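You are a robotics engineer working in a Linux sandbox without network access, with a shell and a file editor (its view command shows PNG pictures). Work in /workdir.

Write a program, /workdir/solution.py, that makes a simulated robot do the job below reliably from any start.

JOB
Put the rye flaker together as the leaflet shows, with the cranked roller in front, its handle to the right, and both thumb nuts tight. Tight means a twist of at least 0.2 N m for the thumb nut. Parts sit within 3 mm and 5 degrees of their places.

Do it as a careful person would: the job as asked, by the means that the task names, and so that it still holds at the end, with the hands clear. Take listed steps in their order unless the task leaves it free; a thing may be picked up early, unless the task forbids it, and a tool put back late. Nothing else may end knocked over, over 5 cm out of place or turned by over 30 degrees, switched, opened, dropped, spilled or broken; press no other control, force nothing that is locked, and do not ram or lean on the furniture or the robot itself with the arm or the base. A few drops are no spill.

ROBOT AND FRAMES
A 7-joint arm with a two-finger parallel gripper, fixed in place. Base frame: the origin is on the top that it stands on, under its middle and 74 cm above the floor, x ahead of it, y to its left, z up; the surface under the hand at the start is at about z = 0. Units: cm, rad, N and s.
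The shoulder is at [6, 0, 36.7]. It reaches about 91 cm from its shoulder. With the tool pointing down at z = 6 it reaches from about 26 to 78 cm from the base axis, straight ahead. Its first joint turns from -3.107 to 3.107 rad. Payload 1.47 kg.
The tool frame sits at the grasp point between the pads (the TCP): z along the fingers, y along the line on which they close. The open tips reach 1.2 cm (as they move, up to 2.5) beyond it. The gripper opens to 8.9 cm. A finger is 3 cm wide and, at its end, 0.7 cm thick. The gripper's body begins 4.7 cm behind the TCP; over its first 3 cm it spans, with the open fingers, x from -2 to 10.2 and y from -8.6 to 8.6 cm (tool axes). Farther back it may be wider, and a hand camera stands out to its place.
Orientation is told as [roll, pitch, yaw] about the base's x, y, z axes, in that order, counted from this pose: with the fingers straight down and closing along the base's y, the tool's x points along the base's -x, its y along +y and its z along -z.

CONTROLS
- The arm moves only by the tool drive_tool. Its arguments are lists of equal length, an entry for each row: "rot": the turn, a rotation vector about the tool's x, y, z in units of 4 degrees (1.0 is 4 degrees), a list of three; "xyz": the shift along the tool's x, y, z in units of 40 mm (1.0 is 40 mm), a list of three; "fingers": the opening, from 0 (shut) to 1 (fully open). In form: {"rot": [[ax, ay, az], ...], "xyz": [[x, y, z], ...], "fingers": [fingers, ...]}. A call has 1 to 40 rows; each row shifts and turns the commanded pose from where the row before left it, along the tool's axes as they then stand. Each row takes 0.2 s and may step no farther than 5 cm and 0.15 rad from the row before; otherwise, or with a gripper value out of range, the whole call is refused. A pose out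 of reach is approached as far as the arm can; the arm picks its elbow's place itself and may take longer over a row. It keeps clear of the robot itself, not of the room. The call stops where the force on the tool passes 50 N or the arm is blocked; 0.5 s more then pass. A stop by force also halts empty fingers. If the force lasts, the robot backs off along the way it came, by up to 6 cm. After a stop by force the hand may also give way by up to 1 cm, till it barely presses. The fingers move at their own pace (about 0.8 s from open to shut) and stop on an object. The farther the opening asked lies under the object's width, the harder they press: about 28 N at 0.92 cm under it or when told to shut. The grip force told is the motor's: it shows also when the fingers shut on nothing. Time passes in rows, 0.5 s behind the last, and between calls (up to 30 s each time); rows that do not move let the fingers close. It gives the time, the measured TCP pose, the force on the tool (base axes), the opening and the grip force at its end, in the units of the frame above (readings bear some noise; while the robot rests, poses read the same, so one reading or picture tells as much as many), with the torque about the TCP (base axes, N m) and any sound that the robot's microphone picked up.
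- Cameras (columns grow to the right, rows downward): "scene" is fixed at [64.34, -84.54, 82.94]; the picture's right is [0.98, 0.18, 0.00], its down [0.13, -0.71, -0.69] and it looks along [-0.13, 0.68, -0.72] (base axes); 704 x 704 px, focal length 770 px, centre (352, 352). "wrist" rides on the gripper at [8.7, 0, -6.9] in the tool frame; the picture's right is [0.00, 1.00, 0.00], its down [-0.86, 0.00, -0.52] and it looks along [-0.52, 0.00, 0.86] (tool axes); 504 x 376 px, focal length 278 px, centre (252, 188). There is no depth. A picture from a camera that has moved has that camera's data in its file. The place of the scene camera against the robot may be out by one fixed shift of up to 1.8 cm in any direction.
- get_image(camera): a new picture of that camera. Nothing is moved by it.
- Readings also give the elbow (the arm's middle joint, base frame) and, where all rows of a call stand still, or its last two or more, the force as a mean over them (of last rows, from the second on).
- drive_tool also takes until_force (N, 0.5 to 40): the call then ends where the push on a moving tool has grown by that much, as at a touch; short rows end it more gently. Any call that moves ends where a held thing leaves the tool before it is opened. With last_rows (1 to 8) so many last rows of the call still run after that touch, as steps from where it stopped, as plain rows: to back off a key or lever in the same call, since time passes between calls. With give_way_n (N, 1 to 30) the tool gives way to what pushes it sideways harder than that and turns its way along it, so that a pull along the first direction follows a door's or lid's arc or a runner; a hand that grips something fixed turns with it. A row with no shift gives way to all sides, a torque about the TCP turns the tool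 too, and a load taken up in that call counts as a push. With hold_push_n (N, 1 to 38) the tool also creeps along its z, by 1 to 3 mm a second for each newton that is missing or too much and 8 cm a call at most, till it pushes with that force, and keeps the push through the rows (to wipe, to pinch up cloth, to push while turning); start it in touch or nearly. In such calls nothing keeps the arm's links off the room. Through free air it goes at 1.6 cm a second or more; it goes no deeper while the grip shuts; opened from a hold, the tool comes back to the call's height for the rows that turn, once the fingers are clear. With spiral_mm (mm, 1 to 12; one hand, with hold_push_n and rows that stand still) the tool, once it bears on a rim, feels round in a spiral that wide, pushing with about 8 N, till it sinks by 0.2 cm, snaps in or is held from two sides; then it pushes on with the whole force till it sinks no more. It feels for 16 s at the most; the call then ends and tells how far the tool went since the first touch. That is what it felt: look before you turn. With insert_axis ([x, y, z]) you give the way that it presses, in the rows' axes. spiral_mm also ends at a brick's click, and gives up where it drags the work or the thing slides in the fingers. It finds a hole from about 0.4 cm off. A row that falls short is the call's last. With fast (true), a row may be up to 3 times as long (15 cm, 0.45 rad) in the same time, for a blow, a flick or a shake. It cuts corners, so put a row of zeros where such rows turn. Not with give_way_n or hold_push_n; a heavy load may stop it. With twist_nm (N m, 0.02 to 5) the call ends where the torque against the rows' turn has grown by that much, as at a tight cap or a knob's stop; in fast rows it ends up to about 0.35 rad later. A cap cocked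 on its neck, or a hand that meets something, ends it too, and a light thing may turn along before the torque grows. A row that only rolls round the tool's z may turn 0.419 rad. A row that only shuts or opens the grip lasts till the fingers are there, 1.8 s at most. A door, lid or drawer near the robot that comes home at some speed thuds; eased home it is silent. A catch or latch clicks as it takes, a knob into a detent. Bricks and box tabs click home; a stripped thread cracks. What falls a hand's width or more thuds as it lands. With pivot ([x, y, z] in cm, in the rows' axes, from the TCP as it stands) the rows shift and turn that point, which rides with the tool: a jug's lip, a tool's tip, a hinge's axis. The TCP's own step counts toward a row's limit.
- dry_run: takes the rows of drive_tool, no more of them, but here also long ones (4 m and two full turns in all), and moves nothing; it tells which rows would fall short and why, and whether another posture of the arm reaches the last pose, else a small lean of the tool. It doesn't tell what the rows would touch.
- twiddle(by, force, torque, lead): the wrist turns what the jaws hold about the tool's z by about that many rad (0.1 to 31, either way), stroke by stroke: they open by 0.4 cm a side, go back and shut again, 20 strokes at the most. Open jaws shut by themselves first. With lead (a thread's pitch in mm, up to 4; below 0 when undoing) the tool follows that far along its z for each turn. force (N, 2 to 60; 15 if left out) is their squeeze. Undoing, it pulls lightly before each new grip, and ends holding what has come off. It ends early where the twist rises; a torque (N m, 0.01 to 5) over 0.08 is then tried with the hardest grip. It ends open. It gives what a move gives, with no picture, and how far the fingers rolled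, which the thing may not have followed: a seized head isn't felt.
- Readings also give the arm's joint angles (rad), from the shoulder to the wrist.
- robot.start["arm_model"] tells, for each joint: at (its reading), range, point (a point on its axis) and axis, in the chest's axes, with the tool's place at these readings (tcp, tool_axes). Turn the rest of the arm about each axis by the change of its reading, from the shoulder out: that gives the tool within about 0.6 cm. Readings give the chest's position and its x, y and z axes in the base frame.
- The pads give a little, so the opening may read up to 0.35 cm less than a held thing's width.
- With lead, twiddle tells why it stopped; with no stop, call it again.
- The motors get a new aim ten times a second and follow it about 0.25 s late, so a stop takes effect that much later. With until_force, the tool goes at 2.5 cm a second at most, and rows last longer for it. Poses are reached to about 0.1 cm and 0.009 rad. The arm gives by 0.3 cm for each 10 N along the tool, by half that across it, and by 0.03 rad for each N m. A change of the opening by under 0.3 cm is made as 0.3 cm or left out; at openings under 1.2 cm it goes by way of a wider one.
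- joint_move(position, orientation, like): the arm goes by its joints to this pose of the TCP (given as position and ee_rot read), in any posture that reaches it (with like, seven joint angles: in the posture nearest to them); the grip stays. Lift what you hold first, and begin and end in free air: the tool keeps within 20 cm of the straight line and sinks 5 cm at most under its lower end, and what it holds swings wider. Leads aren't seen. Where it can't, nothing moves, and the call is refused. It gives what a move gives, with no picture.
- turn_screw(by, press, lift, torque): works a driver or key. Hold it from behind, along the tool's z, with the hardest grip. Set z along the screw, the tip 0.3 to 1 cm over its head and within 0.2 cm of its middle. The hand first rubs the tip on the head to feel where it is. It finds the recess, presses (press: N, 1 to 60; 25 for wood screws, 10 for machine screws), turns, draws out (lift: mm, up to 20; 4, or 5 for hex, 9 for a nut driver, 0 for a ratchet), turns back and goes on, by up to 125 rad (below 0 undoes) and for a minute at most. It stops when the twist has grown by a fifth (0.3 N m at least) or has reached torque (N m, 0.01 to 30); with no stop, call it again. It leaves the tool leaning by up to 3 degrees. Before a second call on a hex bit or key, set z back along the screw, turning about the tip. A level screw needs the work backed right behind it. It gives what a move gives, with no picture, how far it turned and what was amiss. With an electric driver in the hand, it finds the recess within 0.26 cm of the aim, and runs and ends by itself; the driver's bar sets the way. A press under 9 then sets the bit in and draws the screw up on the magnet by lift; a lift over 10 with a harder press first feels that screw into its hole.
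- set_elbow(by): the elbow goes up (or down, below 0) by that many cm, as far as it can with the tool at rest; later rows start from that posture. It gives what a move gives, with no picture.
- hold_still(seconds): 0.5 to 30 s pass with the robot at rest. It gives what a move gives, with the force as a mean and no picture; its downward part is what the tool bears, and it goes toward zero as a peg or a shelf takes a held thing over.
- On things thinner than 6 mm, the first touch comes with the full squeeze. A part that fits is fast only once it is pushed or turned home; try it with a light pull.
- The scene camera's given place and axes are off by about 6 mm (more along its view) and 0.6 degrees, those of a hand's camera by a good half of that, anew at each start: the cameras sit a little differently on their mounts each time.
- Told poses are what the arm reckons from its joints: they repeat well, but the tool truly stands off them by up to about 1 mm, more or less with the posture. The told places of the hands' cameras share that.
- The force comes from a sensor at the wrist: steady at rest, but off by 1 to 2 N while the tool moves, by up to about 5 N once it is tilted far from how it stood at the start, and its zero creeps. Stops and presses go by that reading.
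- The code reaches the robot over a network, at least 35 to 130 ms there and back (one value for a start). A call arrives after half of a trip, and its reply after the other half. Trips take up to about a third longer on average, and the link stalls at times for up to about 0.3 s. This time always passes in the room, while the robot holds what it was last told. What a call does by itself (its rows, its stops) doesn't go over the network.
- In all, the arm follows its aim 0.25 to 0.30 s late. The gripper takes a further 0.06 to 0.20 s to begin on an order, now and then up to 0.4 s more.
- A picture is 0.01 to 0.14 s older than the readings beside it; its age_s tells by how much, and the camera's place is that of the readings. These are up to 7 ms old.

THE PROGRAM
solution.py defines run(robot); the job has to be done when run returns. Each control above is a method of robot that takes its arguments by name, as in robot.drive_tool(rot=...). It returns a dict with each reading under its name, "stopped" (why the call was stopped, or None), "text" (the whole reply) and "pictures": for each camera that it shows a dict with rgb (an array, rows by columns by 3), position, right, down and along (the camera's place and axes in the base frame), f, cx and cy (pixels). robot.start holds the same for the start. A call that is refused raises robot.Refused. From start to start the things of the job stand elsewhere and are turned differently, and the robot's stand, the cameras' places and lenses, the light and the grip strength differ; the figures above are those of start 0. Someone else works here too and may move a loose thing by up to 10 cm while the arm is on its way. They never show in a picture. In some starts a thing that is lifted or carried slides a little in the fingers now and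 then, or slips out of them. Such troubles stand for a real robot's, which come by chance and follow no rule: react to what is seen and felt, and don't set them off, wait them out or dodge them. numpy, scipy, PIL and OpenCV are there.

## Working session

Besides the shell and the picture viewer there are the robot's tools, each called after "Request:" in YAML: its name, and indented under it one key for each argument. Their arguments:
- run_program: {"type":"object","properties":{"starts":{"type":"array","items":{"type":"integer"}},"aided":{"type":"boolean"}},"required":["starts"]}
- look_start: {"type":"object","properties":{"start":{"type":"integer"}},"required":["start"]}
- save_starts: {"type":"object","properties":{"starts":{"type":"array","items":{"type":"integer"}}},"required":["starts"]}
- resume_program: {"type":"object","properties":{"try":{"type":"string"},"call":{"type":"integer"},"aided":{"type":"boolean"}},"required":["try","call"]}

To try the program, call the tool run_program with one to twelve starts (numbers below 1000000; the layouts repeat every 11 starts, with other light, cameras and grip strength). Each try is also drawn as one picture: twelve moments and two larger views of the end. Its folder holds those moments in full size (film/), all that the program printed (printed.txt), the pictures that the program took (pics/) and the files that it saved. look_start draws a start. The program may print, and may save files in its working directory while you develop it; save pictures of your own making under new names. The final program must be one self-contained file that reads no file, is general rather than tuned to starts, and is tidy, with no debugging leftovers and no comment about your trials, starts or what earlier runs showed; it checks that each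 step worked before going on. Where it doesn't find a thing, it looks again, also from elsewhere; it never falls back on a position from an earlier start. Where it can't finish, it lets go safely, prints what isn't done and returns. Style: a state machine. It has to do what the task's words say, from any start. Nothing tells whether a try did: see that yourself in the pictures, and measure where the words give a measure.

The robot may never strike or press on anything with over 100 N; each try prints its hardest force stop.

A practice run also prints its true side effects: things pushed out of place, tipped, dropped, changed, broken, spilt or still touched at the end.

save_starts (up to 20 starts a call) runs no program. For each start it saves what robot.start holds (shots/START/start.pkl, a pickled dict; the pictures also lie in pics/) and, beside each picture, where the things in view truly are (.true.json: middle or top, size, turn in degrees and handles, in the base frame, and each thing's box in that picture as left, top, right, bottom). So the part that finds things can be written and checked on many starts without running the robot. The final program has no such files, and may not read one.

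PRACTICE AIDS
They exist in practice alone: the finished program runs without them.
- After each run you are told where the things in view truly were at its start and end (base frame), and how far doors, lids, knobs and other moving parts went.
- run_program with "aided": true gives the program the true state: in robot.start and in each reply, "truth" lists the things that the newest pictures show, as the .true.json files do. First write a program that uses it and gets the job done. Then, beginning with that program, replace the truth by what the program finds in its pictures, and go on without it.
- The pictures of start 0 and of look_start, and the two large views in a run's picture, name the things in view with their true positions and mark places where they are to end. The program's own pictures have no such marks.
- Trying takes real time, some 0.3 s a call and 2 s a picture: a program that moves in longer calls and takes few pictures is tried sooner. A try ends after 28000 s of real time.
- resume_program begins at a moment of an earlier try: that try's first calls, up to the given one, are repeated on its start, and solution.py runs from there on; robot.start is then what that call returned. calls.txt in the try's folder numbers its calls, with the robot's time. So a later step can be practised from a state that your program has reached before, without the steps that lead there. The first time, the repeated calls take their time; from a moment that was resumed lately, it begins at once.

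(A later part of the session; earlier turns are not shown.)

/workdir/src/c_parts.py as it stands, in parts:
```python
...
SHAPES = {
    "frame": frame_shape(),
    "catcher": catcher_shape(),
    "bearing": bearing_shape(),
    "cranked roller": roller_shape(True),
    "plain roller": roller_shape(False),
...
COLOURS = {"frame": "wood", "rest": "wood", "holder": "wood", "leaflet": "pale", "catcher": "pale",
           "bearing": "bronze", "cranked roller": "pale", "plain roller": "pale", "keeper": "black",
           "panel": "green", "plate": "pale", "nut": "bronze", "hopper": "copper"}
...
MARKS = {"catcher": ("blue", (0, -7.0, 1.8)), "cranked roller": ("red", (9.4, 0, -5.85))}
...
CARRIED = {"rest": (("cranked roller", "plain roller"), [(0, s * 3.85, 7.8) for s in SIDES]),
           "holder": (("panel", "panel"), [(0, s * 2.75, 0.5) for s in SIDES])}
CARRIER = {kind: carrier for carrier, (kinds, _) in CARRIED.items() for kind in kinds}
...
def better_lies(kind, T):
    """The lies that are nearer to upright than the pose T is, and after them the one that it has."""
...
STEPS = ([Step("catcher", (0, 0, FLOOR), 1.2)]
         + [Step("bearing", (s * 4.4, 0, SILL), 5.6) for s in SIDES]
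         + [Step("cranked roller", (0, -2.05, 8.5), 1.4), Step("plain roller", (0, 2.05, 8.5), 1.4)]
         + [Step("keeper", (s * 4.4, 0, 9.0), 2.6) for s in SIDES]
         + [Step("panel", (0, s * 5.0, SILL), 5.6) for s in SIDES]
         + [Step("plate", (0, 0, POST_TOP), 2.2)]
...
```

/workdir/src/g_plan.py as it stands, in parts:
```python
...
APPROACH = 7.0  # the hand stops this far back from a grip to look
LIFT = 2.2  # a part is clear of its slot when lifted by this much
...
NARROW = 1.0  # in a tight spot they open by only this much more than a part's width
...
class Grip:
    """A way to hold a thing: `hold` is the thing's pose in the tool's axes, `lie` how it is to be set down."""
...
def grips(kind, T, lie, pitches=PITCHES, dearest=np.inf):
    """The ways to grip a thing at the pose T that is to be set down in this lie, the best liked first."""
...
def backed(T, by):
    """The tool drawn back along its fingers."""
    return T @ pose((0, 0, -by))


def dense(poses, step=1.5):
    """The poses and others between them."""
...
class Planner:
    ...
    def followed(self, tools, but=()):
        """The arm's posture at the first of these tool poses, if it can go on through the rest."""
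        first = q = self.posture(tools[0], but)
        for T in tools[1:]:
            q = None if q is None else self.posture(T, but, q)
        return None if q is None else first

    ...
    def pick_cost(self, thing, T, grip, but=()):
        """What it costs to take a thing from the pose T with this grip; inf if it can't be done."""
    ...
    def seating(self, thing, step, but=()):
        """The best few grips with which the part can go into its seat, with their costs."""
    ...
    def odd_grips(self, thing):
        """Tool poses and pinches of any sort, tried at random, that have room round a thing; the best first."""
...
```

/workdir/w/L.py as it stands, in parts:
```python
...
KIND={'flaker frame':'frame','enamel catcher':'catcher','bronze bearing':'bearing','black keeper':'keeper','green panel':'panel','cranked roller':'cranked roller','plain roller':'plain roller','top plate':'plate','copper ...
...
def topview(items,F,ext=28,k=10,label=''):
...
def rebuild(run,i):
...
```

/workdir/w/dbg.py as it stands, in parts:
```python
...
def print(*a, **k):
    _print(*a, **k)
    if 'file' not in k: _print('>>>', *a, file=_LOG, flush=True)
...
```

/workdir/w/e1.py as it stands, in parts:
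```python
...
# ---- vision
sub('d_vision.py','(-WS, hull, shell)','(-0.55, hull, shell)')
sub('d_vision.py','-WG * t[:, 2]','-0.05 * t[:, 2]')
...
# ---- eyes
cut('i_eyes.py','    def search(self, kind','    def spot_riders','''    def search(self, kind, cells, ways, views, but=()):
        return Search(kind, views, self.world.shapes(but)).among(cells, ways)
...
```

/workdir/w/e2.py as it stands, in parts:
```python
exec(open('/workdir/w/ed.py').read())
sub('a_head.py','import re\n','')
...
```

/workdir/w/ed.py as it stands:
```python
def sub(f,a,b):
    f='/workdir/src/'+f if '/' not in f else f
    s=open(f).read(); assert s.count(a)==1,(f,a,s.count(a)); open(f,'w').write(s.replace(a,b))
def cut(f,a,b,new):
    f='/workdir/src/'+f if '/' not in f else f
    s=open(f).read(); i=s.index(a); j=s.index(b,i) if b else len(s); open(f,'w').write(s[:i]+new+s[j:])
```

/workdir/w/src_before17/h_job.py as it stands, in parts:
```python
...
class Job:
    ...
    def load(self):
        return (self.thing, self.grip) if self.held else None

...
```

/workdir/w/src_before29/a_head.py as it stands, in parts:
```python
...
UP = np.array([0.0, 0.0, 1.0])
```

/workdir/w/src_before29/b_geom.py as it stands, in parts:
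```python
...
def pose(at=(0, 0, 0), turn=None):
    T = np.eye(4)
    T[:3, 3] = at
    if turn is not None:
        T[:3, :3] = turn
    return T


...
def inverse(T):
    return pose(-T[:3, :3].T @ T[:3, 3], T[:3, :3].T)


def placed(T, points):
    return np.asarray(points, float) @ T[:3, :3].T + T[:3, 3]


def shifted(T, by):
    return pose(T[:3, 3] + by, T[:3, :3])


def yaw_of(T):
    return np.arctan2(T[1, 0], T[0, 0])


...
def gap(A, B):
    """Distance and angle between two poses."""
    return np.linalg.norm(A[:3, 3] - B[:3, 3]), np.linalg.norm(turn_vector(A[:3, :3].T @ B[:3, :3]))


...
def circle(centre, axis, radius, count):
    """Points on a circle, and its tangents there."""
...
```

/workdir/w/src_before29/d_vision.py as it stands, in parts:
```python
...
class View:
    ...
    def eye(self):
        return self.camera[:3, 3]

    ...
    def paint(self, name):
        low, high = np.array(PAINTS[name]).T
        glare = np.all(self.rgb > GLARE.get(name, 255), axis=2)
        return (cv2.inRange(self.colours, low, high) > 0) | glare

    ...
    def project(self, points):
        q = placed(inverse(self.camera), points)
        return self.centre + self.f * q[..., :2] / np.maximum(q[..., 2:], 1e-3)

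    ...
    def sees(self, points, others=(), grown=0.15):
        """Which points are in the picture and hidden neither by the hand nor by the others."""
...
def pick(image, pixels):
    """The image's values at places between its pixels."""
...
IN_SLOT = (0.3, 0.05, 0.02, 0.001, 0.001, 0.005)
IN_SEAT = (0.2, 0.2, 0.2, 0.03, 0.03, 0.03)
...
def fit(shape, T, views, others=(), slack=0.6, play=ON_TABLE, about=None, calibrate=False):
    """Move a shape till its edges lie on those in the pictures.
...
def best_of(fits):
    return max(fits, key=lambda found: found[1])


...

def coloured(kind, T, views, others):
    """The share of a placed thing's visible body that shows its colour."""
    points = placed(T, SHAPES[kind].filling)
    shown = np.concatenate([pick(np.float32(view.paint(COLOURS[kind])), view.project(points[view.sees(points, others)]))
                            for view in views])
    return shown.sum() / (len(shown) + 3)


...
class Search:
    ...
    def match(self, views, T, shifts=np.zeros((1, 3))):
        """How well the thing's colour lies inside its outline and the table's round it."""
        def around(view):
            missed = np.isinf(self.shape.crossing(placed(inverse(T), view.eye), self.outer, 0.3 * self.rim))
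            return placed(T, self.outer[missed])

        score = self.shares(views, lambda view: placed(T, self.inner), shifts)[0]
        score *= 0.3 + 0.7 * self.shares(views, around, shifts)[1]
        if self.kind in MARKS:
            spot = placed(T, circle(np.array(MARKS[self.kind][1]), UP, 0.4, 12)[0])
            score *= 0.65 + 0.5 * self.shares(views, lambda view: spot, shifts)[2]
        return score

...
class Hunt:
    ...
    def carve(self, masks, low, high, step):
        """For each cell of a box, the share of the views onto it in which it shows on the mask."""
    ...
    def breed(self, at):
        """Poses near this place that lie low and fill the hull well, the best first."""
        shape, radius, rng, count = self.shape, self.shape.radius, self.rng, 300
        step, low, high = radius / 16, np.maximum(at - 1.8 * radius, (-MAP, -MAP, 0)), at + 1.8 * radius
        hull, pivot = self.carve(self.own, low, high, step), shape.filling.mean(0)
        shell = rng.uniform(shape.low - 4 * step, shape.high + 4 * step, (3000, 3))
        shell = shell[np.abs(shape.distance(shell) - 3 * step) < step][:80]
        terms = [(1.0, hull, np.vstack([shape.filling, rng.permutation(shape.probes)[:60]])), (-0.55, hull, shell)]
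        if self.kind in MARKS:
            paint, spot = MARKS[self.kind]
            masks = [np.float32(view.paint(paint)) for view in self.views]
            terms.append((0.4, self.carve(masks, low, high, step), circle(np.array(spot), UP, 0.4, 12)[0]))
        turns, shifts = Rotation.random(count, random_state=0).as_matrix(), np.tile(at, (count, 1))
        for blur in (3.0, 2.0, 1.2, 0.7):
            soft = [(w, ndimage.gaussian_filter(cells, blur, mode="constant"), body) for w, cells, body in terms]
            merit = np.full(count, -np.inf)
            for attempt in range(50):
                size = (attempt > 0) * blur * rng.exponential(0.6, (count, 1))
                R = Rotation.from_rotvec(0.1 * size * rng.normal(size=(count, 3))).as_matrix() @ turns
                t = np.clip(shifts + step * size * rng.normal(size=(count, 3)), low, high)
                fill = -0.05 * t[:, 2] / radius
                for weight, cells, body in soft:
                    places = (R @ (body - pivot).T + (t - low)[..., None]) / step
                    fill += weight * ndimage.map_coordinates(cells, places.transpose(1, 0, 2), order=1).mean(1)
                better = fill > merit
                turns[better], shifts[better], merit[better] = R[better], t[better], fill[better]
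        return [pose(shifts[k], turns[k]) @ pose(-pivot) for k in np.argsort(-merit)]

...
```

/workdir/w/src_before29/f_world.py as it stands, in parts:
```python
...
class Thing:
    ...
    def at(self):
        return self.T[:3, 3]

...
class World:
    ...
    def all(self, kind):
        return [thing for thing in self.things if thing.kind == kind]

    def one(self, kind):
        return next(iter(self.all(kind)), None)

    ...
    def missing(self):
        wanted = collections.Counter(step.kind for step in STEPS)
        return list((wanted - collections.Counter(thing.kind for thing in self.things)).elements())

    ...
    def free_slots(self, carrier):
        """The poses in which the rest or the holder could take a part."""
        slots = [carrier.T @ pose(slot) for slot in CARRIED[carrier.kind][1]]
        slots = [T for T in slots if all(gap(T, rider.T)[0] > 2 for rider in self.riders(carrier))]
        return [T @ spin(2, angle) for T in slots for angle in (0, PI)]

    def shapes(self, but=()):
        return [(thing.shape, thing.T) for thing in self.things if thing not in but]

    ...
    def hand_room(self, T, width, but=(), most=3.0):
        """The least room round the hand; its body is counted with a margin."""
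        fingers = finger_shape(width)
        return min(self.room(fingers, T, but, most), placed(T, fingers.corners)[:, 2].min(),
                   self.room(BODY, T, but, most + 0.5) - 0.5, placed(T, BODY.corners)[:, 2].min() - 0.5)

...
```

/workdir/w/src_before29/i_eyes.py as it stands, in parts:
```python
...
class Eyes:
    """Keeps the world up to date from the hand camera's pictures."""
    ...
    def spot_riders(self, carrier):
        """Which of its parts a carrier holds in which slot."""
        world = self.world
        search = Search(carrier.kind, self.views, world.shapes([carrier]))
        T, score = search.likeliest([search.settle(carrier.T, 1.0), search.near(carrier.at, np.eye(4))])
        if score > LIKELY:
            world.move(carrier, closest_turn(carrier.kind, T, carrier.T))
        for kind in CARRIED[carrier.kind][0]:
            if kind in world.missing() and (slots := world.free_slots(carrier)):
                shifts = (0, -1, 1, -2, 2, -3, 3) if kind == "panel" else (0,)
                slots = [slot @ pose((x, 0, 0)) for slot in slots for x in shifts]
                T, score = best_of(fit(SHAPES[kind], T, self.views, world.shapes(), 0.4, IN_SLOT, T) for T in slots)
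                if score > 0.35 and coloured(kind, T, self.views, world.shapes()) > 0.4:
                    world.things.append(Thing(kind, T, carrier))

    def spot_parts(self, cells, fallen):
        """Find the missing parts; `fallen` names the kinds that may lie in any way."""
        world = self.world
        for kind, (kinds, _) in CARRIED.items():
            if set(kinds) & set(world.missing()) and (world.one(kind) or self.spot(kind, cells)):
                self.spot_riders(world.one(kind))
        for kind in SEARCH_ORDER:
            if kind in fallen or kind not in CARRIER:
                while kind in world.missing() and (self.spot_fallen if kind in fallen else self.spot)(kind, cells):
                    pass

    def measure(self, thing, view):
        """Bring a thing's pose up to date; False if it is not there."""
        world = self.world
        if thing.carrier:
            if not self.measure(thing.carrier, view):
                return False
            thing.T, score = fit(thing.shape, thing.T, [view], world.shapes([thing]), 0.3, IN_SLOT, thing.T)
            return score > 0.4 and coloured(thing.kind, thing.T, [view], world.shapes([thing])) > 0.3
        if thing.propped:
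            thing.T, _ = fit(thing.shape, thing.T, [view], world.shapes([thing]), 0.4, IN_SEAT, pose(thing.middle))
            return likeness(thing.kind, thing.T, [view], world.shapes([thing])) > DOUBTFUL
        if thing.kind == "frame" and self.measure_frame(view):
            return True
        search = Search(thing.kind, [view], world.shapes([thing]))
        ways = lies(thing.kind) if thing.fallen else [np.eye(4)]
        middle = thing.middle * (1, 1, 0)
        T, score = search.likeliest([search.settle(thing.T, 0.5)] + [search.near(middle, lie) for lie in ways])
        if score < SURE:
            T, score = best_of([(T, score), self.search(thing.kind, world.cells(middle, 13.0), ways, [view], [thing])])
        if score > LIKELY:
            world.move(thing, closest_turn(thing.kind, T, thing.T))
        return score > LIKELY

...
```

```bash
cd /workdir && sed -n 140,196p runs/029_start1/log.txt | cut -c1-200; python3 w/show.py 029_start1 22,23,24,25 1.0
```

```text
90 drive 2  t 157.3 [ 22.94 -28.08  17.96] F [ 0.1 -0.3  0.1] w 2.81 0.0 q   
>>> trouble: the cranked roller has left the fingers
== recover cranked roller cranked roller
91 drive 1  t 158.6 [ 22.95 -28.08  17.96] F [ 0.  -0.2  0. ] w 4.92 0.0 q   
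== plan cranked roller cranked roller
    grip tilt 0 w 4.0 cost 0.00 park False at [ 22.83 -28.1    7.79]
== find cranked roller cranked roller
92 drive 1  t 160.0 [ 22.95 -28.08  17.95] F [ 0.  -0.2  0. ] w 8.88 0.1 q   
93 joint 0  t 161.8 [ 25.16 -31.75  26.34] F [ 0.2 -0.3 -0.4] w 8.88 0.0 q [-1.  -0.3  0.   2.6  0.   0.8 -0. ]  
94 picture 22
95 drive 1  t 162.8 [ 25.16 -31.73  26.29] F [ 0.1 -0.2  0. ] w 8.88 0.1 q   
96 joint 0  t 165.4 [ 19.24 -30.17  26.33] F [ 0.2 -0.5  0. ] w 8.88 0.1 q [-1.1 -0.4  0.   2.6 -0.1  0.9  1.6]  
97 picture 23
98 drive 1  t 166.4 [ 19.25 -30.19  26.34] F [ 0.1 -0.2 -0.1] w 8.88 0.0 q   
99 joint 0  t 170.8 [ 26.47 -25.74  26.29] F [ 0.1 -0.2  0. ] w 8.88 0.1 q [-0.9 -0.4 -0.1  2.6  0.1  0.9 -1.6]  
100 picture 24
    leaflet [ 42.22 -41.52] 179 | frame [ 44.22 -14.9 ] 86 | rest [ 22.36 -31.89] 172 | plain roller [ 21.84 -35.73] 172 | holder [ 59.61 -28.26] -179 | panel [ 59.57 -31.  ] -179 | panel [ 59.54 -25.
!! truth 22 25 {(19.9, -27.8, 5.6): ([17.2, 4.0, 8.7], 169.0, 5, [0.5, 10.7])} known [(array([ 19.77, -27.69,   5.46]), np.float64(1.0))]
== plan cranked roller cranked roller
    grip tilt 0 w 4.0 cost 0.00 park False at [ 22.69 -28.09   7.83]
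== reach cranked roller cranked roller
101 drive 1  t 174.3 [ 26.49 -25.79  26.3 ] F [-0.1 -0.2  0. ] w 6.0 0.0 q   
102 joint 0  t 176.0 [ 22.6  -28.06  15.77] F [ 0.  -0.1  0. ] w 6.0 0.1 q [-1.  -0.1 -0.   2.8 -0.   0.5 -0.9]  
103 picture 25
    measure rest True [-0.04  0.03  0.01] 0.1 ERR [-0.02  0.07  0.02] 0.5 tilt 0.0/0
    fit cranked roller score 0.29 d [ 0.02 -0.02 -0.  ] r [-0.    0.   -0.13]
    measure cranked roller False [-0.07  0.05  0.01] 0.1 ERR [ 0.22 -0.13 -0.13] 3.2 tilt 0.0/5
>>> trouble: the cranked roller is not where it was
== recover cranked roller cranked roller
104 drive 1  t 177.3 [ 22.68 -28.08  15.8 ] F [ 0.  -0.3  0. ] w 6.0 0.0 q   
105 drive 15 {'until_force': 10.0} t 180.9 [ 22.65 -28.13  22.88] F [0.1 0.  0.1] w 6.0 0.0 q   
== plan cranked roller cranked roller
    grip tilt 0 w 4.0 cost 0.00 park False at [ 22.62 -28.04   7.84]
== find cranked roller cranked roller
106 drive 1  t 182.3 [ 22.65 -28.13  22.87] F [ 0.1 -0.1  0. ] w 8.88 0.1 q   
107 joint 0  t 184.3 [ 21.55 -31.46  26.34] F [ 0.1 -0.2  0.2] w 8.88 0.0 q [-1.1 -0.4 -0.   2.6 -0.   0.8  0. ]  
108 picture 26
109 drive 1  t 185.2 [ 21.55 -31.44  26.31] F [ 0.2 -0.1  0.2] w 8.88 0.1 q   
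110 joint 0  t 187.9 [ 15.78 -29.43  26.3 ] F [ 0.2 -0.2  0.2] w 8.88 0.0 q [-1.2 -0.5  0.   2.7 -0.1  0.9  1.6]  
111 picture 27
112 drive 1  t 188.8 [ 15.79 -29.44  26.3 ] F [ 0.1 -0.4  0.3] w 8.88 0.0 q   
113 joint 0  t 193.3 [ 23.44 -25.6   26.32] F [-0.1 -0.3  0.1] w 8.88 0.0 q [-1.  -0.5 -0.   2.7  0.1  0.9 -1.6]  
114 picture 28
    among rest 0.73 [ 22.36 -31.9    0.03] up 1.00
   cpu 4.7
    leaflet [ 42.22 -41.52] 179 | frame [ 44.22 -14.9 ] 86 | holder [ 59.61 -28.26] -179 | panel [ 59.57 -31.  ] -179 | panel [ 59.54 -25.5 ] 0 | plate [23.73 -5.89] 125 | catcher [ 81.12 -23.17] 48 |
!! truth 26 29 {(19.9, -27.8, 5.6): ([17.2, 4.0, 8.7], 169.0, 5, [0.5, 10.7])} known [(array([ 24.76, -36.13,   5.48]), np.float64(1.0))]
== plan cranked roller cranked roller
    grip tilt 0 w 4.0 cost 0.00 park False at [ 21.84 -35.74   7.85]
== reach cranked roller cranked roller
115 drive 1  t 199.8 [ 23.43 -25.61  26.33] F [-0.1 -0.2  0.1] w 6.0 0.1 q   
116 joint 0  t 204.8 [ 21.82 -35.78  15.81] F [ 0.1 -0.1  0.2] w 6.0 0.0 q [-1.1  0.1 -0.   2.5  0.   0.6  2.1]  
117 picture 29
    measure rest True [0.01 0.06 0.01] 0.0 ERR [-0.07  0.02  0.03] 0.5 tilt 0.1/0
    fit cranked roller score 0.58 d [-0.07 -0.01 -0.  ] r [ 0.   -0.    0.03]
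    measure cranked roller True [-0.06  0.07  0.01] 0.0 ERR [ 5.85 -7.56 -0.12] -176.5 tilt 0.1/5
!! take cranked roller w 4.0 open 6.0 cost 0.0 topples False propped False park False
```

View /workdir/w/a.png

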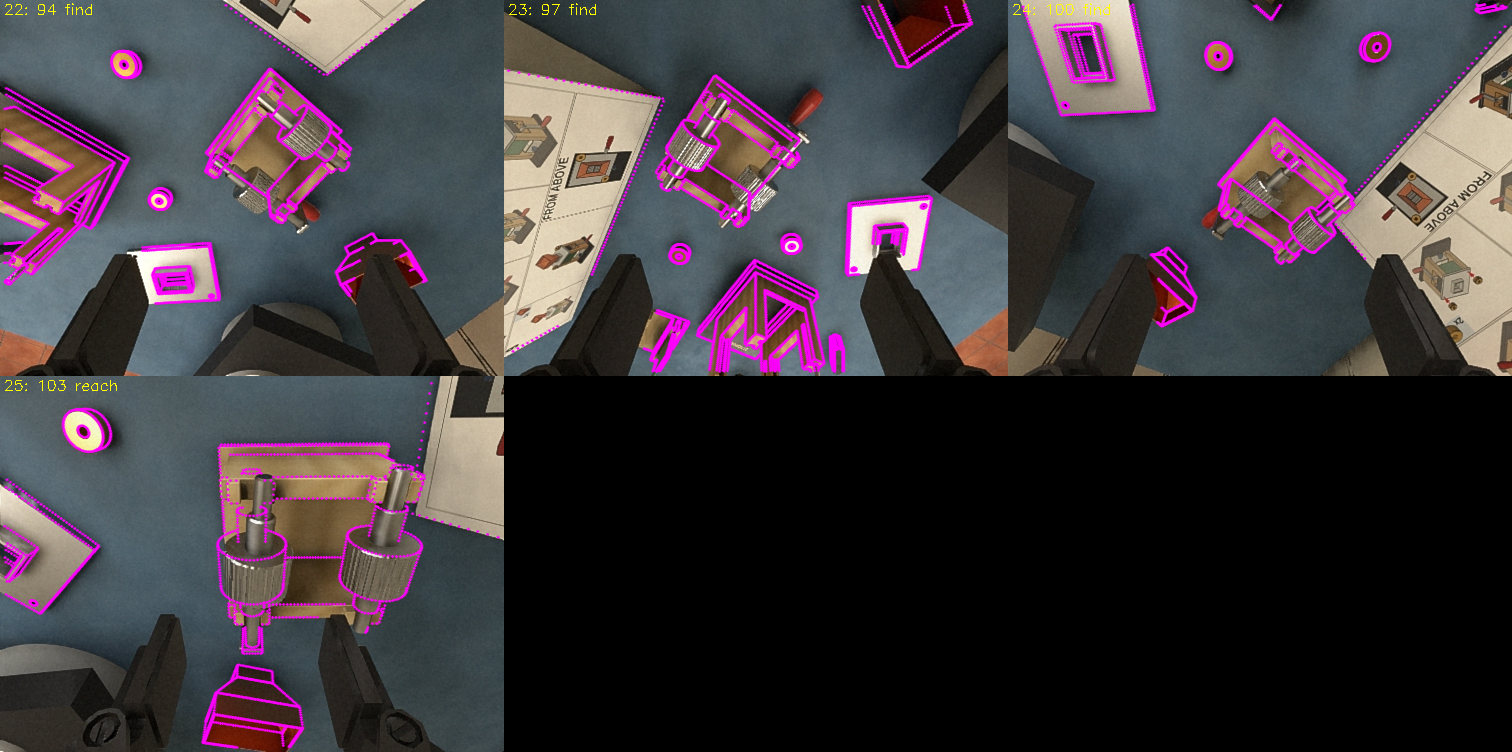

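```bash
cd /workdir && python3 - <<'E'
exec(open('/workdir/w/ed.py').read())
sub('d_vision.py','''def coloured(kind, T, views, others):
    """The share of a placed thing's visible body that shows its colour."""
    points = placed(T, SHAPES[kind].filling)
    shown = np.concatenate([pick(np.float32(view.paint(COLOURS[kind])), view.project(points[view.sees(points, others)]))
                            for view in views])
    return shown.sum() / (len(shown) + 3)
''','''def painted(paint, points, views, others):
    """The share of these points, where they are in sight, that show a colour."""
    shown = np.concatenate([pick(np.float32(view.paint(paint)), view.project(points[view.sees(points, others)]))
                            for view in views])
    return shown.sum() / (len(shown) + 3)


def coloured(kind, T, views, others):
    return painted(COLOURS[kind], placed(T, SHAPES[kind].filling), views, others)


def mark_points(kind):
    return circle(np.array(MARKS[kind][1]), UP, 0.4, 12)[0]


def marked(kind, T, views, others):
    """Whether a thing's mark, if it has one, shows where this pose has it."""
    return kind not in MARKS or painted(MARKS[kind][0], placed(T, mark_points(kind)), views, others) > 0.25


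def fit_in_slot(shape, T, views, others):
    """Fit a part that sits in a slot, or has come down a little askew on it."""
    askew, score = fit(shape, T, views, others, 0.8, IN_SEAT, T)
    return best_of([fit(shape, T, views, others, 0.4, IN_SLOT, T), (askew, score - 0.12)])
''')
sub('d_vision.py','''            spot = placed(T, circle(np.array(MARKS[self.kind][1]), UP, 0.4, 12)[0])
''','''            spot = placed(T, mark_points(self.kind))
''')
sub('d_vision.py','''            paint, spot = MARKS[self.kind]
            masks = [np.float32(view.paint(paint)) for view in self.views]
            terms.append((0.4, self.carve(masks, low, high, step), circle(np.array(spot), UP, 0.4, 12)[0]))''','''            masks = [np.float32(view.paint(MARKS[self.kind][0])) for view in self.views]
            terms.append((0.4, self.carve(masks, low, high, step), mark_points(self.kind)))''')
cut('i_eyes.py','''            if kind in world.missing() and (slots := world.free_slots(carrier)):''','''    def spot_parts(''','''            others, shifts = world.shapes(), (0, -1, 1, -2, 2, -3, 3) if kind == "panel" else (0,)
            slots = [slot @ pose((x, 0, 0)) for slot in world.free_slots(carrier) for x in shifts]
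            slots = [T for T in slots if kind in world.missing() and marked(kind, T, self.views, others)]
            if slots:
                T, score = best_of(fit_in_slot(SHAPES[kind], T, self.views, others) for T in slots)
                if score > 0.35 and coloured(kind, T, self.views, others) > 0.4:
                    world.things.append(Thing(kind, T, carrier))

''')
sub('i_eyes.py','''fit(thing.shape, thing.T, [view], world.shapes([thing]), 0.3, IN_SLOT, thing.T)''','''fit_in_slot(thing.shape, thing.T, [view], world.shapes([thing]))''')
E
cat > w/t46.py <<'E'
exec(open('/workdir/w/L.py').read())
class H: pass
def riders(run,i,ii,close=None):
    sh,J,W,P=rebuild(run,i); h=H(); h.world=W; E=Eyes(h); E.views=[view(sh[k]) for k in ii]
    W.things=[t for t in W.things if t.kind not in CARRIER]; t0=time.time()
    for c in CARRIED: E.spot_riders(W.one(c))
    tr={}
    for k in ii:
        for t in sh[k]['truth'] or []: tr[t['name'],tuple(t['centre'])]=t
    out=[]
    for t in W.things:
        if t.kind in CARRIER:
            c=[u for u in tr.values() if KIND.get(u['name'])==t.kind]
            e=min((np.linalg.norm(t.middle-u['centre']) for u in c),default=-1)
            out.append('%s e%.2f tilt%.0f m%.2f'%(t.kind[:5],e,np.degrees(np.arccos(min(1,t.T[2,2]))),painted('red',placed(t.T,mark_points(t.kind)),E.views,W.shapes([t])) if t.kind in MARKS else 0))
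    print(run,i,out,'%.1fs'%(time.time()-t0))
    if close:
        t=W.one('cranked roller'); T=t.T; print('  measure',E.measure(t,view(sh[close])),gap(T,t.T),t.middle,np.degrees(yaw_of(t.T)))
riders('029_start1',25,[22,23,24],25); riders('029_start1',29,[26,27,28]); riders('029_start1',73,[70,71,72]); riders('029_start1',79,[76,77,78])
for run in sorted(glob.glob('/workdir/runs/02[47]_*')):
    run=run.split('/')[-1]; sh=load(run+'/'); i=next(k for k,p in enumerate(sh) if p['state']=='reach')
    for p in sh[:i]: p['mount']=sh[i]['mount']
    import unittest.mock as M
    with M.patch.dict(globals(),load=lambda r:sh): riders(run,i,range(i))
E
python3 w/t46.py
```

```text
029_start1 25 ['crank e0.11 tilt4 m0.92', 'plain e0.14 tilt0 m0.00', 'panel e0.93 tilt0 m0.00'] 3.6s
  measure True (np.float64(0.0247955861071784), np.float64(0.002473316039077949)) [ 19.95 -27.89   5.6 ] 168.88861539023932
029_start1 29 ['crank e0.13 tilt4 m0.92', 'plain e0.15 tilt0 m0.00', 'panel e2.08 tilt0 m0.00', 'panel e0.97 tilt0 m0.00'] 4.5s
029_start1 73 ['plain e7.67 tilt0 m0.00', 'panel e0.08 tilt0 m0.00', 'panel e0.16 tilt3 m0.00'] 8.2s
029_start1 79 ['plain e7.71 tilt0 m0.00', 'panel e0.07 tilt0 m0.00', 'panel e0.43 tilt1 m0.00'] 7.6s
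024_start30 15 ['crank e-1.00 tilt0 m0.94', 'plain e-1.00 tilt0 m0.00', 'panel e-1.00 tilt0 m0.00', 'panel e-1.00 tilt0 m0.00'] 18.8s
024_start31 13 ['crank e-1.00 tilt0 m0.93', 'plain e-1.00 tilt0 m0.00', 'panel e-1.00 tilt0 m0.00', 'panel e-1.00 tilt1 m0.00'] 16.4s
024_start32 12 ['crank e-1.00 tilt0 m0.91', 'plain e-1.00 tilt0 m0.00', 'panel e-1.00 tilt0 m0.00', 'panel e-1.00 tilt0 m0.00'] 21.5s
024_start33 12 ['crank e-1.00 tilt0 m0.92', 'plain e-1.00 tilt0 m0.00', 'panel e-1.00 tilt0 m0.00', 'panel e-1.00 tilt0 m0.00'] 22.3s
024_start34 15 ['crank e-1.00 tilt0 m0.73', 'plain e-1.00 tilt0 m0.00', 'panel e-1.00 tilt0 m0.00', 'panel e-1.00 tilt0 m0.00'] 23.7s
024_start35 14 ['crank e-1.00 tilt0 m0.91', 'plain e-1.00 tilt0 m0.00', 'panel e-1.00 tilt0 m0.00', 'panel e-1.00 tilt0 m0.00'] 18.8s
027_start36 15 ['crank e-1.00 tilt0 m0.89', 'plain e-1.00 tilt0 m0.00', 'panel e-1.00 tilt0 m0.00', 'panel e-1.00 tilt0 m0.00'] 23.3s
027_start37 18 ['crank e-1.00 tilt0 m0.80', 'plain e-1.00 tilt0 m0.00', 'panel e-1.00 tilt0 m0.00', 'panel e-1.00 tilt0 m0.00'] 25.2s
027_start38 17 ['crank e-1.00 tilt0 m0.95', 'plain e-1.00 tilt0 m0.00', 'panel e-1.00 tilt0 m0.00', 'panel e-1.00 tilt0 m0.00'] 26.9s
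027_start39 17 ['crank e-1.00 tilt0 m0.95', 'plain e-1.00 tilt0 m0.00', 'panel e-1.00 tilt0 m0.00', 'panel e-1.00 tilt0 m0.00'] 22.5s
027_start40 17 ['crank e-1.00 tilt0 m0.88', 'plain e-1.00 tilt0 m0.00', 'panel e-1.00 tilt0 m0.00', 'panel e-1.00 tilt0 m0.00'] 20.9s
027_start43 15 ['crank e-1.00 tilt0 m0.92', 'plain e-1.00 tilt0 m0.00', 'panel e-1.00 tilt0 m0.00', 'panel e-1.00 tilt0 m0.00'] 28.6s
```

```bash
cd /workdir && sed -n 745,779p runs/029_start1/log.txt | cut -c1-330 | grep -v "^[0-9]* \(drive\|joint\)"; cat > w/t47.py <<'E'
exec(open('/workdir/w/L.py').read())
sh,J,W,P=rebuild('029_start1',104); W.unknown=8.5
print([(t.kind,t.at) for t in W.things if t.kind in('nut','rest','leaflet')])
t=[t for t in W.all('nut') if t.at[1]<-35][0]; t.fallen=True; print(t.T)
step=STEPS[10]; seating=P.seating(t,step)
for lie in better_lies('nut',t.T):
    G=grips('nut',t.T,lie); print(lie[2],len(G),[(round(P.pick_cost(t,t.T,g),1)) for g in G])
G=P.odd_grips(t); print(len(G))
for tool,pinch in G[:40]:
    g=Grip(inverse(tool)@t.T,pinch,0,np.eye(4),True); g.opening=g.width+NARROW
    tools=[backed(tool,APPROACH),tool,shifted(tool,LIFT*UP)]
    print('%.1f %.1f'%(pinch.width,pinch.cost),tool[:3,2],P.pick_cost(t,t.T,g),P.followed(tools,(t,)) is not None,[round(W.hand_room(U,g.opening,(t,)),1) for U in dense(tools[:2],2.5)])
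cv2.imwrite('/workdir/w/a.png',topview(W.shapes(),pose(t.at),22,12))
E
python3 w/t47.py
```

```text
445 picture 100
448 picture 101
451 picture 102
    among nut 0.72 [ 30.76 -13.95   1.6 ] up -1.00
454 picture 103
457 picture 104
    among nut 0.81 [ 30.82 -13.94  -0.01] up 1.00
   cpu 9.3
    leaflet [ 42.22 -41.52] 179 | frame [ 44.22 -14.9 ] 86 | holder [ 59.56 -28.24] -179 | panel [ 59.54 -30.98] -179 | plate [23.73 -5.89] 125 | catcher [ 81.12 -23.17] 48 | hopper [  1.78 -25.11] 156 | bearing [74.27 -7.45] 2 | bearing [64.54 -5.82] 171 | keeper [48.    3.01] 127 | keeper [ 53.03 -37.69] 95 | rest [ 22.37 -31.
!! truth 100 105 {(24.1, -40.9, 1.3): ([2.6, 2.6, 1.6], 24.0, 90, [-0.3, 2.9]), (30.7, -13.9, 0.8): ([2.6, 2.6, 1.6], 23.0, 180, [0.0, 1.6])} known [(array([ 24.1 , -41.03,   1.26]), np.float64(0.0)), (array([ 30.82, -13.94,   0.79]), np.float64(1.0))]
== plan nut nut
   cpu 3.2
    grip tilt 0 w 2.6 cost 0.00 park False at [ 30.82 -13.94  -0.01]
== reach nut nut
461 picture 105
    measure nut True [0.28 0.08 0.47] 47.2 ERR [ 0.1  -0.01  0.28] -15.0 tilt 38.0/180
== plan nut nut
>>> no way to bring the nut to its seat
    grip tilt 89 w 2.6 cost 0.00 park False at [ 24.47 -41.74   1.26]
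== give_up nut nut
>>> not done: catcher, bearing, bearing, cranked roller, plain roller, keeper, keeper, panel, panel, plate, nut, nut, hopper
!! RESULT nut FAIL left 1
[('leaflet', array([ 42.22, -41.52,   0.05])), ('rest', array([ 22.37, -31.79,   0.11])), ('nut', array([ 24.47, -41.74,   1.26]))]
[[ -0.    -0.89  -0.46  24.47]
 [  0.    -0.46   0.89 -41.74]
 [ -1.     0.     0.     1.26]
 [  0.     0.     0.     1.  ]]
[0. 0. 1. 0.] 16 [inf, inf, inf, inf, inf, inf, inf, inf, inf, inf, inf, inf, inf, inf, inf, inf]
[-1.    0.    0.    1.26] 26 [inf, inf, inf, inf, inf, inf, inf, inf, inf, inf, inf, inf, inf, inf, inf, inf, inf, inf, inf, inf, inf, inf, inf, inf, inf, inf]
0
```

```bash
cd /workdir && wc -l src/*.py && ls runs | tail -15 && cat w/dbg.py && awk 'length>120' src/*.py | wc -l
```

```text
    21 src/a_head.py
   196 src/b_geom.py
   276 src/c_parts.py
   459 src/d_vision.py
   198 src/e_arm.py
   122 src/f_world.py
   411 src/g_plan.py
   163 src/h_hand.py
   210 src/i_eyes.py
   319 src/j_job.py
  2375 total
024_start33
024_start34
024_start35
025_start30
026_start30
027_start36
027_start37
027_start38
027_start39
027_start40
027_start43
028_start39
029_start1
029_start2
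029_start3
import pickle, time, sys
np.set_printoptions(precision=2, suppress=True, linewidth=200)
_LOG = open('log.txt', 'w')
def log(*a): print(*a, file=_LOG, flush=True)
_print = print
def print(*a, **k):
    _print(*a, **k)
    if 'file' not in k: _print('>>>', *a, file=_LOG, flush=True)
_shots = []
class Spy:
    def __init__(s, r): s.r = r; s.start = r.start; s.Refused = r.Refused; s.n = 0; s.job = None
    def __getattr__(s, name):
        def f(**k):
            try: o = getattr(s.r, name)(**k)
            except s.r.Refused as e:
                s.n += 1; log(s.n, name, 'REFUSED', e); raise
            s.n += 1
            if name == 'get_image':
                p = dict(o['pictures'][k['camera']]); j = s.job
                p.update(tag='%d %s' % (s.n, j.state), cam=k['camera'], truth=o.get('truth'), width=j.arm.width, n=s.n, state=j.state, mount=j.hand.mount.copy() if j.step else j.hand.mount,
                         things=[(t.kind, t.T.copy()) for t in j.world.things], held=j.hand.load and (j.thing.kind, j.grip.hold.copy()), held_index=j.hand.load and j.world.things.index(j.thing))
                _shots.append(p); log(s.n, 'picture', len(_shots) - 1)
            elif 'position' in o:
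                opt = {a: b for a, b in k.items() if a not in ('rot', 'xyz', 'fingers', 'position', 'orientation', 'like', 'insert_axis')}
                log(s.n, name[:5], len(k.get('xyz', [])), opt or '', 't', o['time'], np.array(o['position']), 'F', np.array(o['ft_force']), 'w', o['width'], o['grasp_force'],
                    'q', np.round(o['joint angles'], 1) if name in ('joint_move', 'set_elbow') else '', (o['stopped'] or '')[:90], {a: b for a, b in o.items() if a not in KEYS and 'stopped' not in a} or '')
                if name == 'twiddle' or 'spiral_mm' in k: log('   TEXT', o['text'].split('chest axes')[-1].split('\n', 1)[-1].replace('\n', ' | '), o['ft_torque'])
            return o
        return f
KEYS = ('stopped', 'text', 'time', 'position', 'ee_rot', 'ft_force', 'ft_torque', 'width', 'grasp_force', 'joint angles', 'elbow', 'chest position', 'chest axes', 'pictures', 'truth', 'mean force', "joints allow a turn about the tool's z of")
def _wrap(name):
    f = getattr(Job, name)
    def g(self):
        self.state = name; t0 = time.process_time()
        log('==', name, self.step and self.step.kind, self.thing and self.thing.kind)
        try: return f(self)
        finally:
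            if time.process_time() - t0 > 3: log('   cpu', round(time.process_time() - t0, 1))
            if name == 'find': log('   ', ' | '.join('%s %s %d' % (t.kind, t.at[:2], np.degrees(yaw_of(t.T))) for t in self.world.things), 'missing', self.world.missing())
            if name == 'plan' and self.grip: log('    grip tilt %d w %.1f cost %.2f park %s at %s' % (np.degrees(np.arccos(min(1, -self.grip.tool(self.thing.T)[2, 2]))), self.grip.width, self.grip.cost, self.parking, self.thing.at))
            if name == 'calibrate': log('    mount', self.hand.mount[:3, 3], np.degrees(turn_vector(self.hand.mount[:3, :3])))
    setattr(Job, name, g)
for _n in STATES if 'STATES' in globals() else 'rise survey calibrate plan reach take park carry align insert slide push screw check recover back_out find inspect give_up'.split():
    if hasattr(Job, _n): _wrap(_n)
_fit = fit
_names = {id(v): k for k, v in SHAPES.items()}
def fit(shape, T, views, others=(), slack=0.6, play=ON_TABLE, about=None, calibrate=False):
    U, sc = _fit(shape, T, views, others, slack, play, about, calibrate)
    if sys._getframe(1).f_code.co_name not in ('settle', 'spot_riders', '<genexpr>'):
        A = T if about is None else about
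        log('    fit', _names.get(id(shape)), 'score %.2f' % sc, 'd', A[:3, :3].T @ (U[:3, 3] - T[:3, 3]), 'r', np.degrees(A[:3, :3].T @ turn_vector(U[:3, :3] @ T[:3, :3].T)))
    return U, sc
_among = Search.among
def among(self, cells, ways):
    T, sc = _among(self, cells, ways); log('    among', self.kind, '%.2f' % sc, T[:3, 3], 'up %.2f' % T[2, 2]); return T, sc
Search.among = among
_measure = Eyes.measure
def measure(self, thing, view):
    T = thing.T; ok = _measure(self, thing, view); log('    measure', thing.kind, ok, thing.at - T[:3, 3], round(np.degrees(gap(T, thing.T)[1]), 1), err(thing)); return ok
Eyes.measure = measure
_in_seat = Eyes.in_seat
def in_seat(self, thing, step, views):
    ok = _in_seat(self, thing, step, views); log('    in_seat', thing.kind, ok, err(thing)); return ok
Eyes.in_seat = in_seat
KIND={'flaker frame':'frame','enamel catcher':'catcher','bronze bearing':'bearing','black keeper':'keeper','green panel':'panel','cranked roller':'cranked roller','plain roller':'plain roller','top plate':'plate','copper hopper':'hopper','thumb nut':'nut','panel holder':'holder','roller rest':'rest','leaflet':'leaflet'}
def err(thing):
    if not _shots or not _shots[-1]['truth']: return ''
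    c = [t for t in _shots[-1]['truth'] if KIND.get(t['name']) == thing.kind]
    if not c: return ''
    mid = placed(thing.T, thing.shape.middle)
    t = min(c, key=lambda t: np.linalg.norm(mid - t['centre']))
    n = TURNS[thing.kind]
    return 'ERR %s %.1f tilt %.1f/%s' % (thing.T[:3, :3].T @ (mid - t['centre']), np.degrees(wrap((yaw_of(thing.T) - np.radians(t['yaw'])) * n) / n), np.degrees(np.arccos(min(1, thing.T[2, 2]))), t['tilt'])
_mh = Hand.follow_slide
def follow_slide(self, view):
    r = _mh(self, view); log('    hold', 'SLID' if r else '', err(self.load[0])); return r
Hand.follow_slide = follow_slide
_mf = Eyes.measure_frame
def measure_frame(self, view):
    r = _mf(self, view); F = self.world.one('frame'); log('    frame', r, F.at, round(np.degrees(yaw_of(F.T)), 2), err(F)); return r
Eyes.measure_frame = measure_frame
def run(robot):
    spy = Spy(robot); job = spy.job = Job(spy); job.state = ''
    try: job.run()
    finally:
        pickle.dump(_shots, open('shots.pkl', 'wb'))
        pickle.dump({k: v for k, v in robot.start.items()}, open('start.pkl', 'wb'))
0
```

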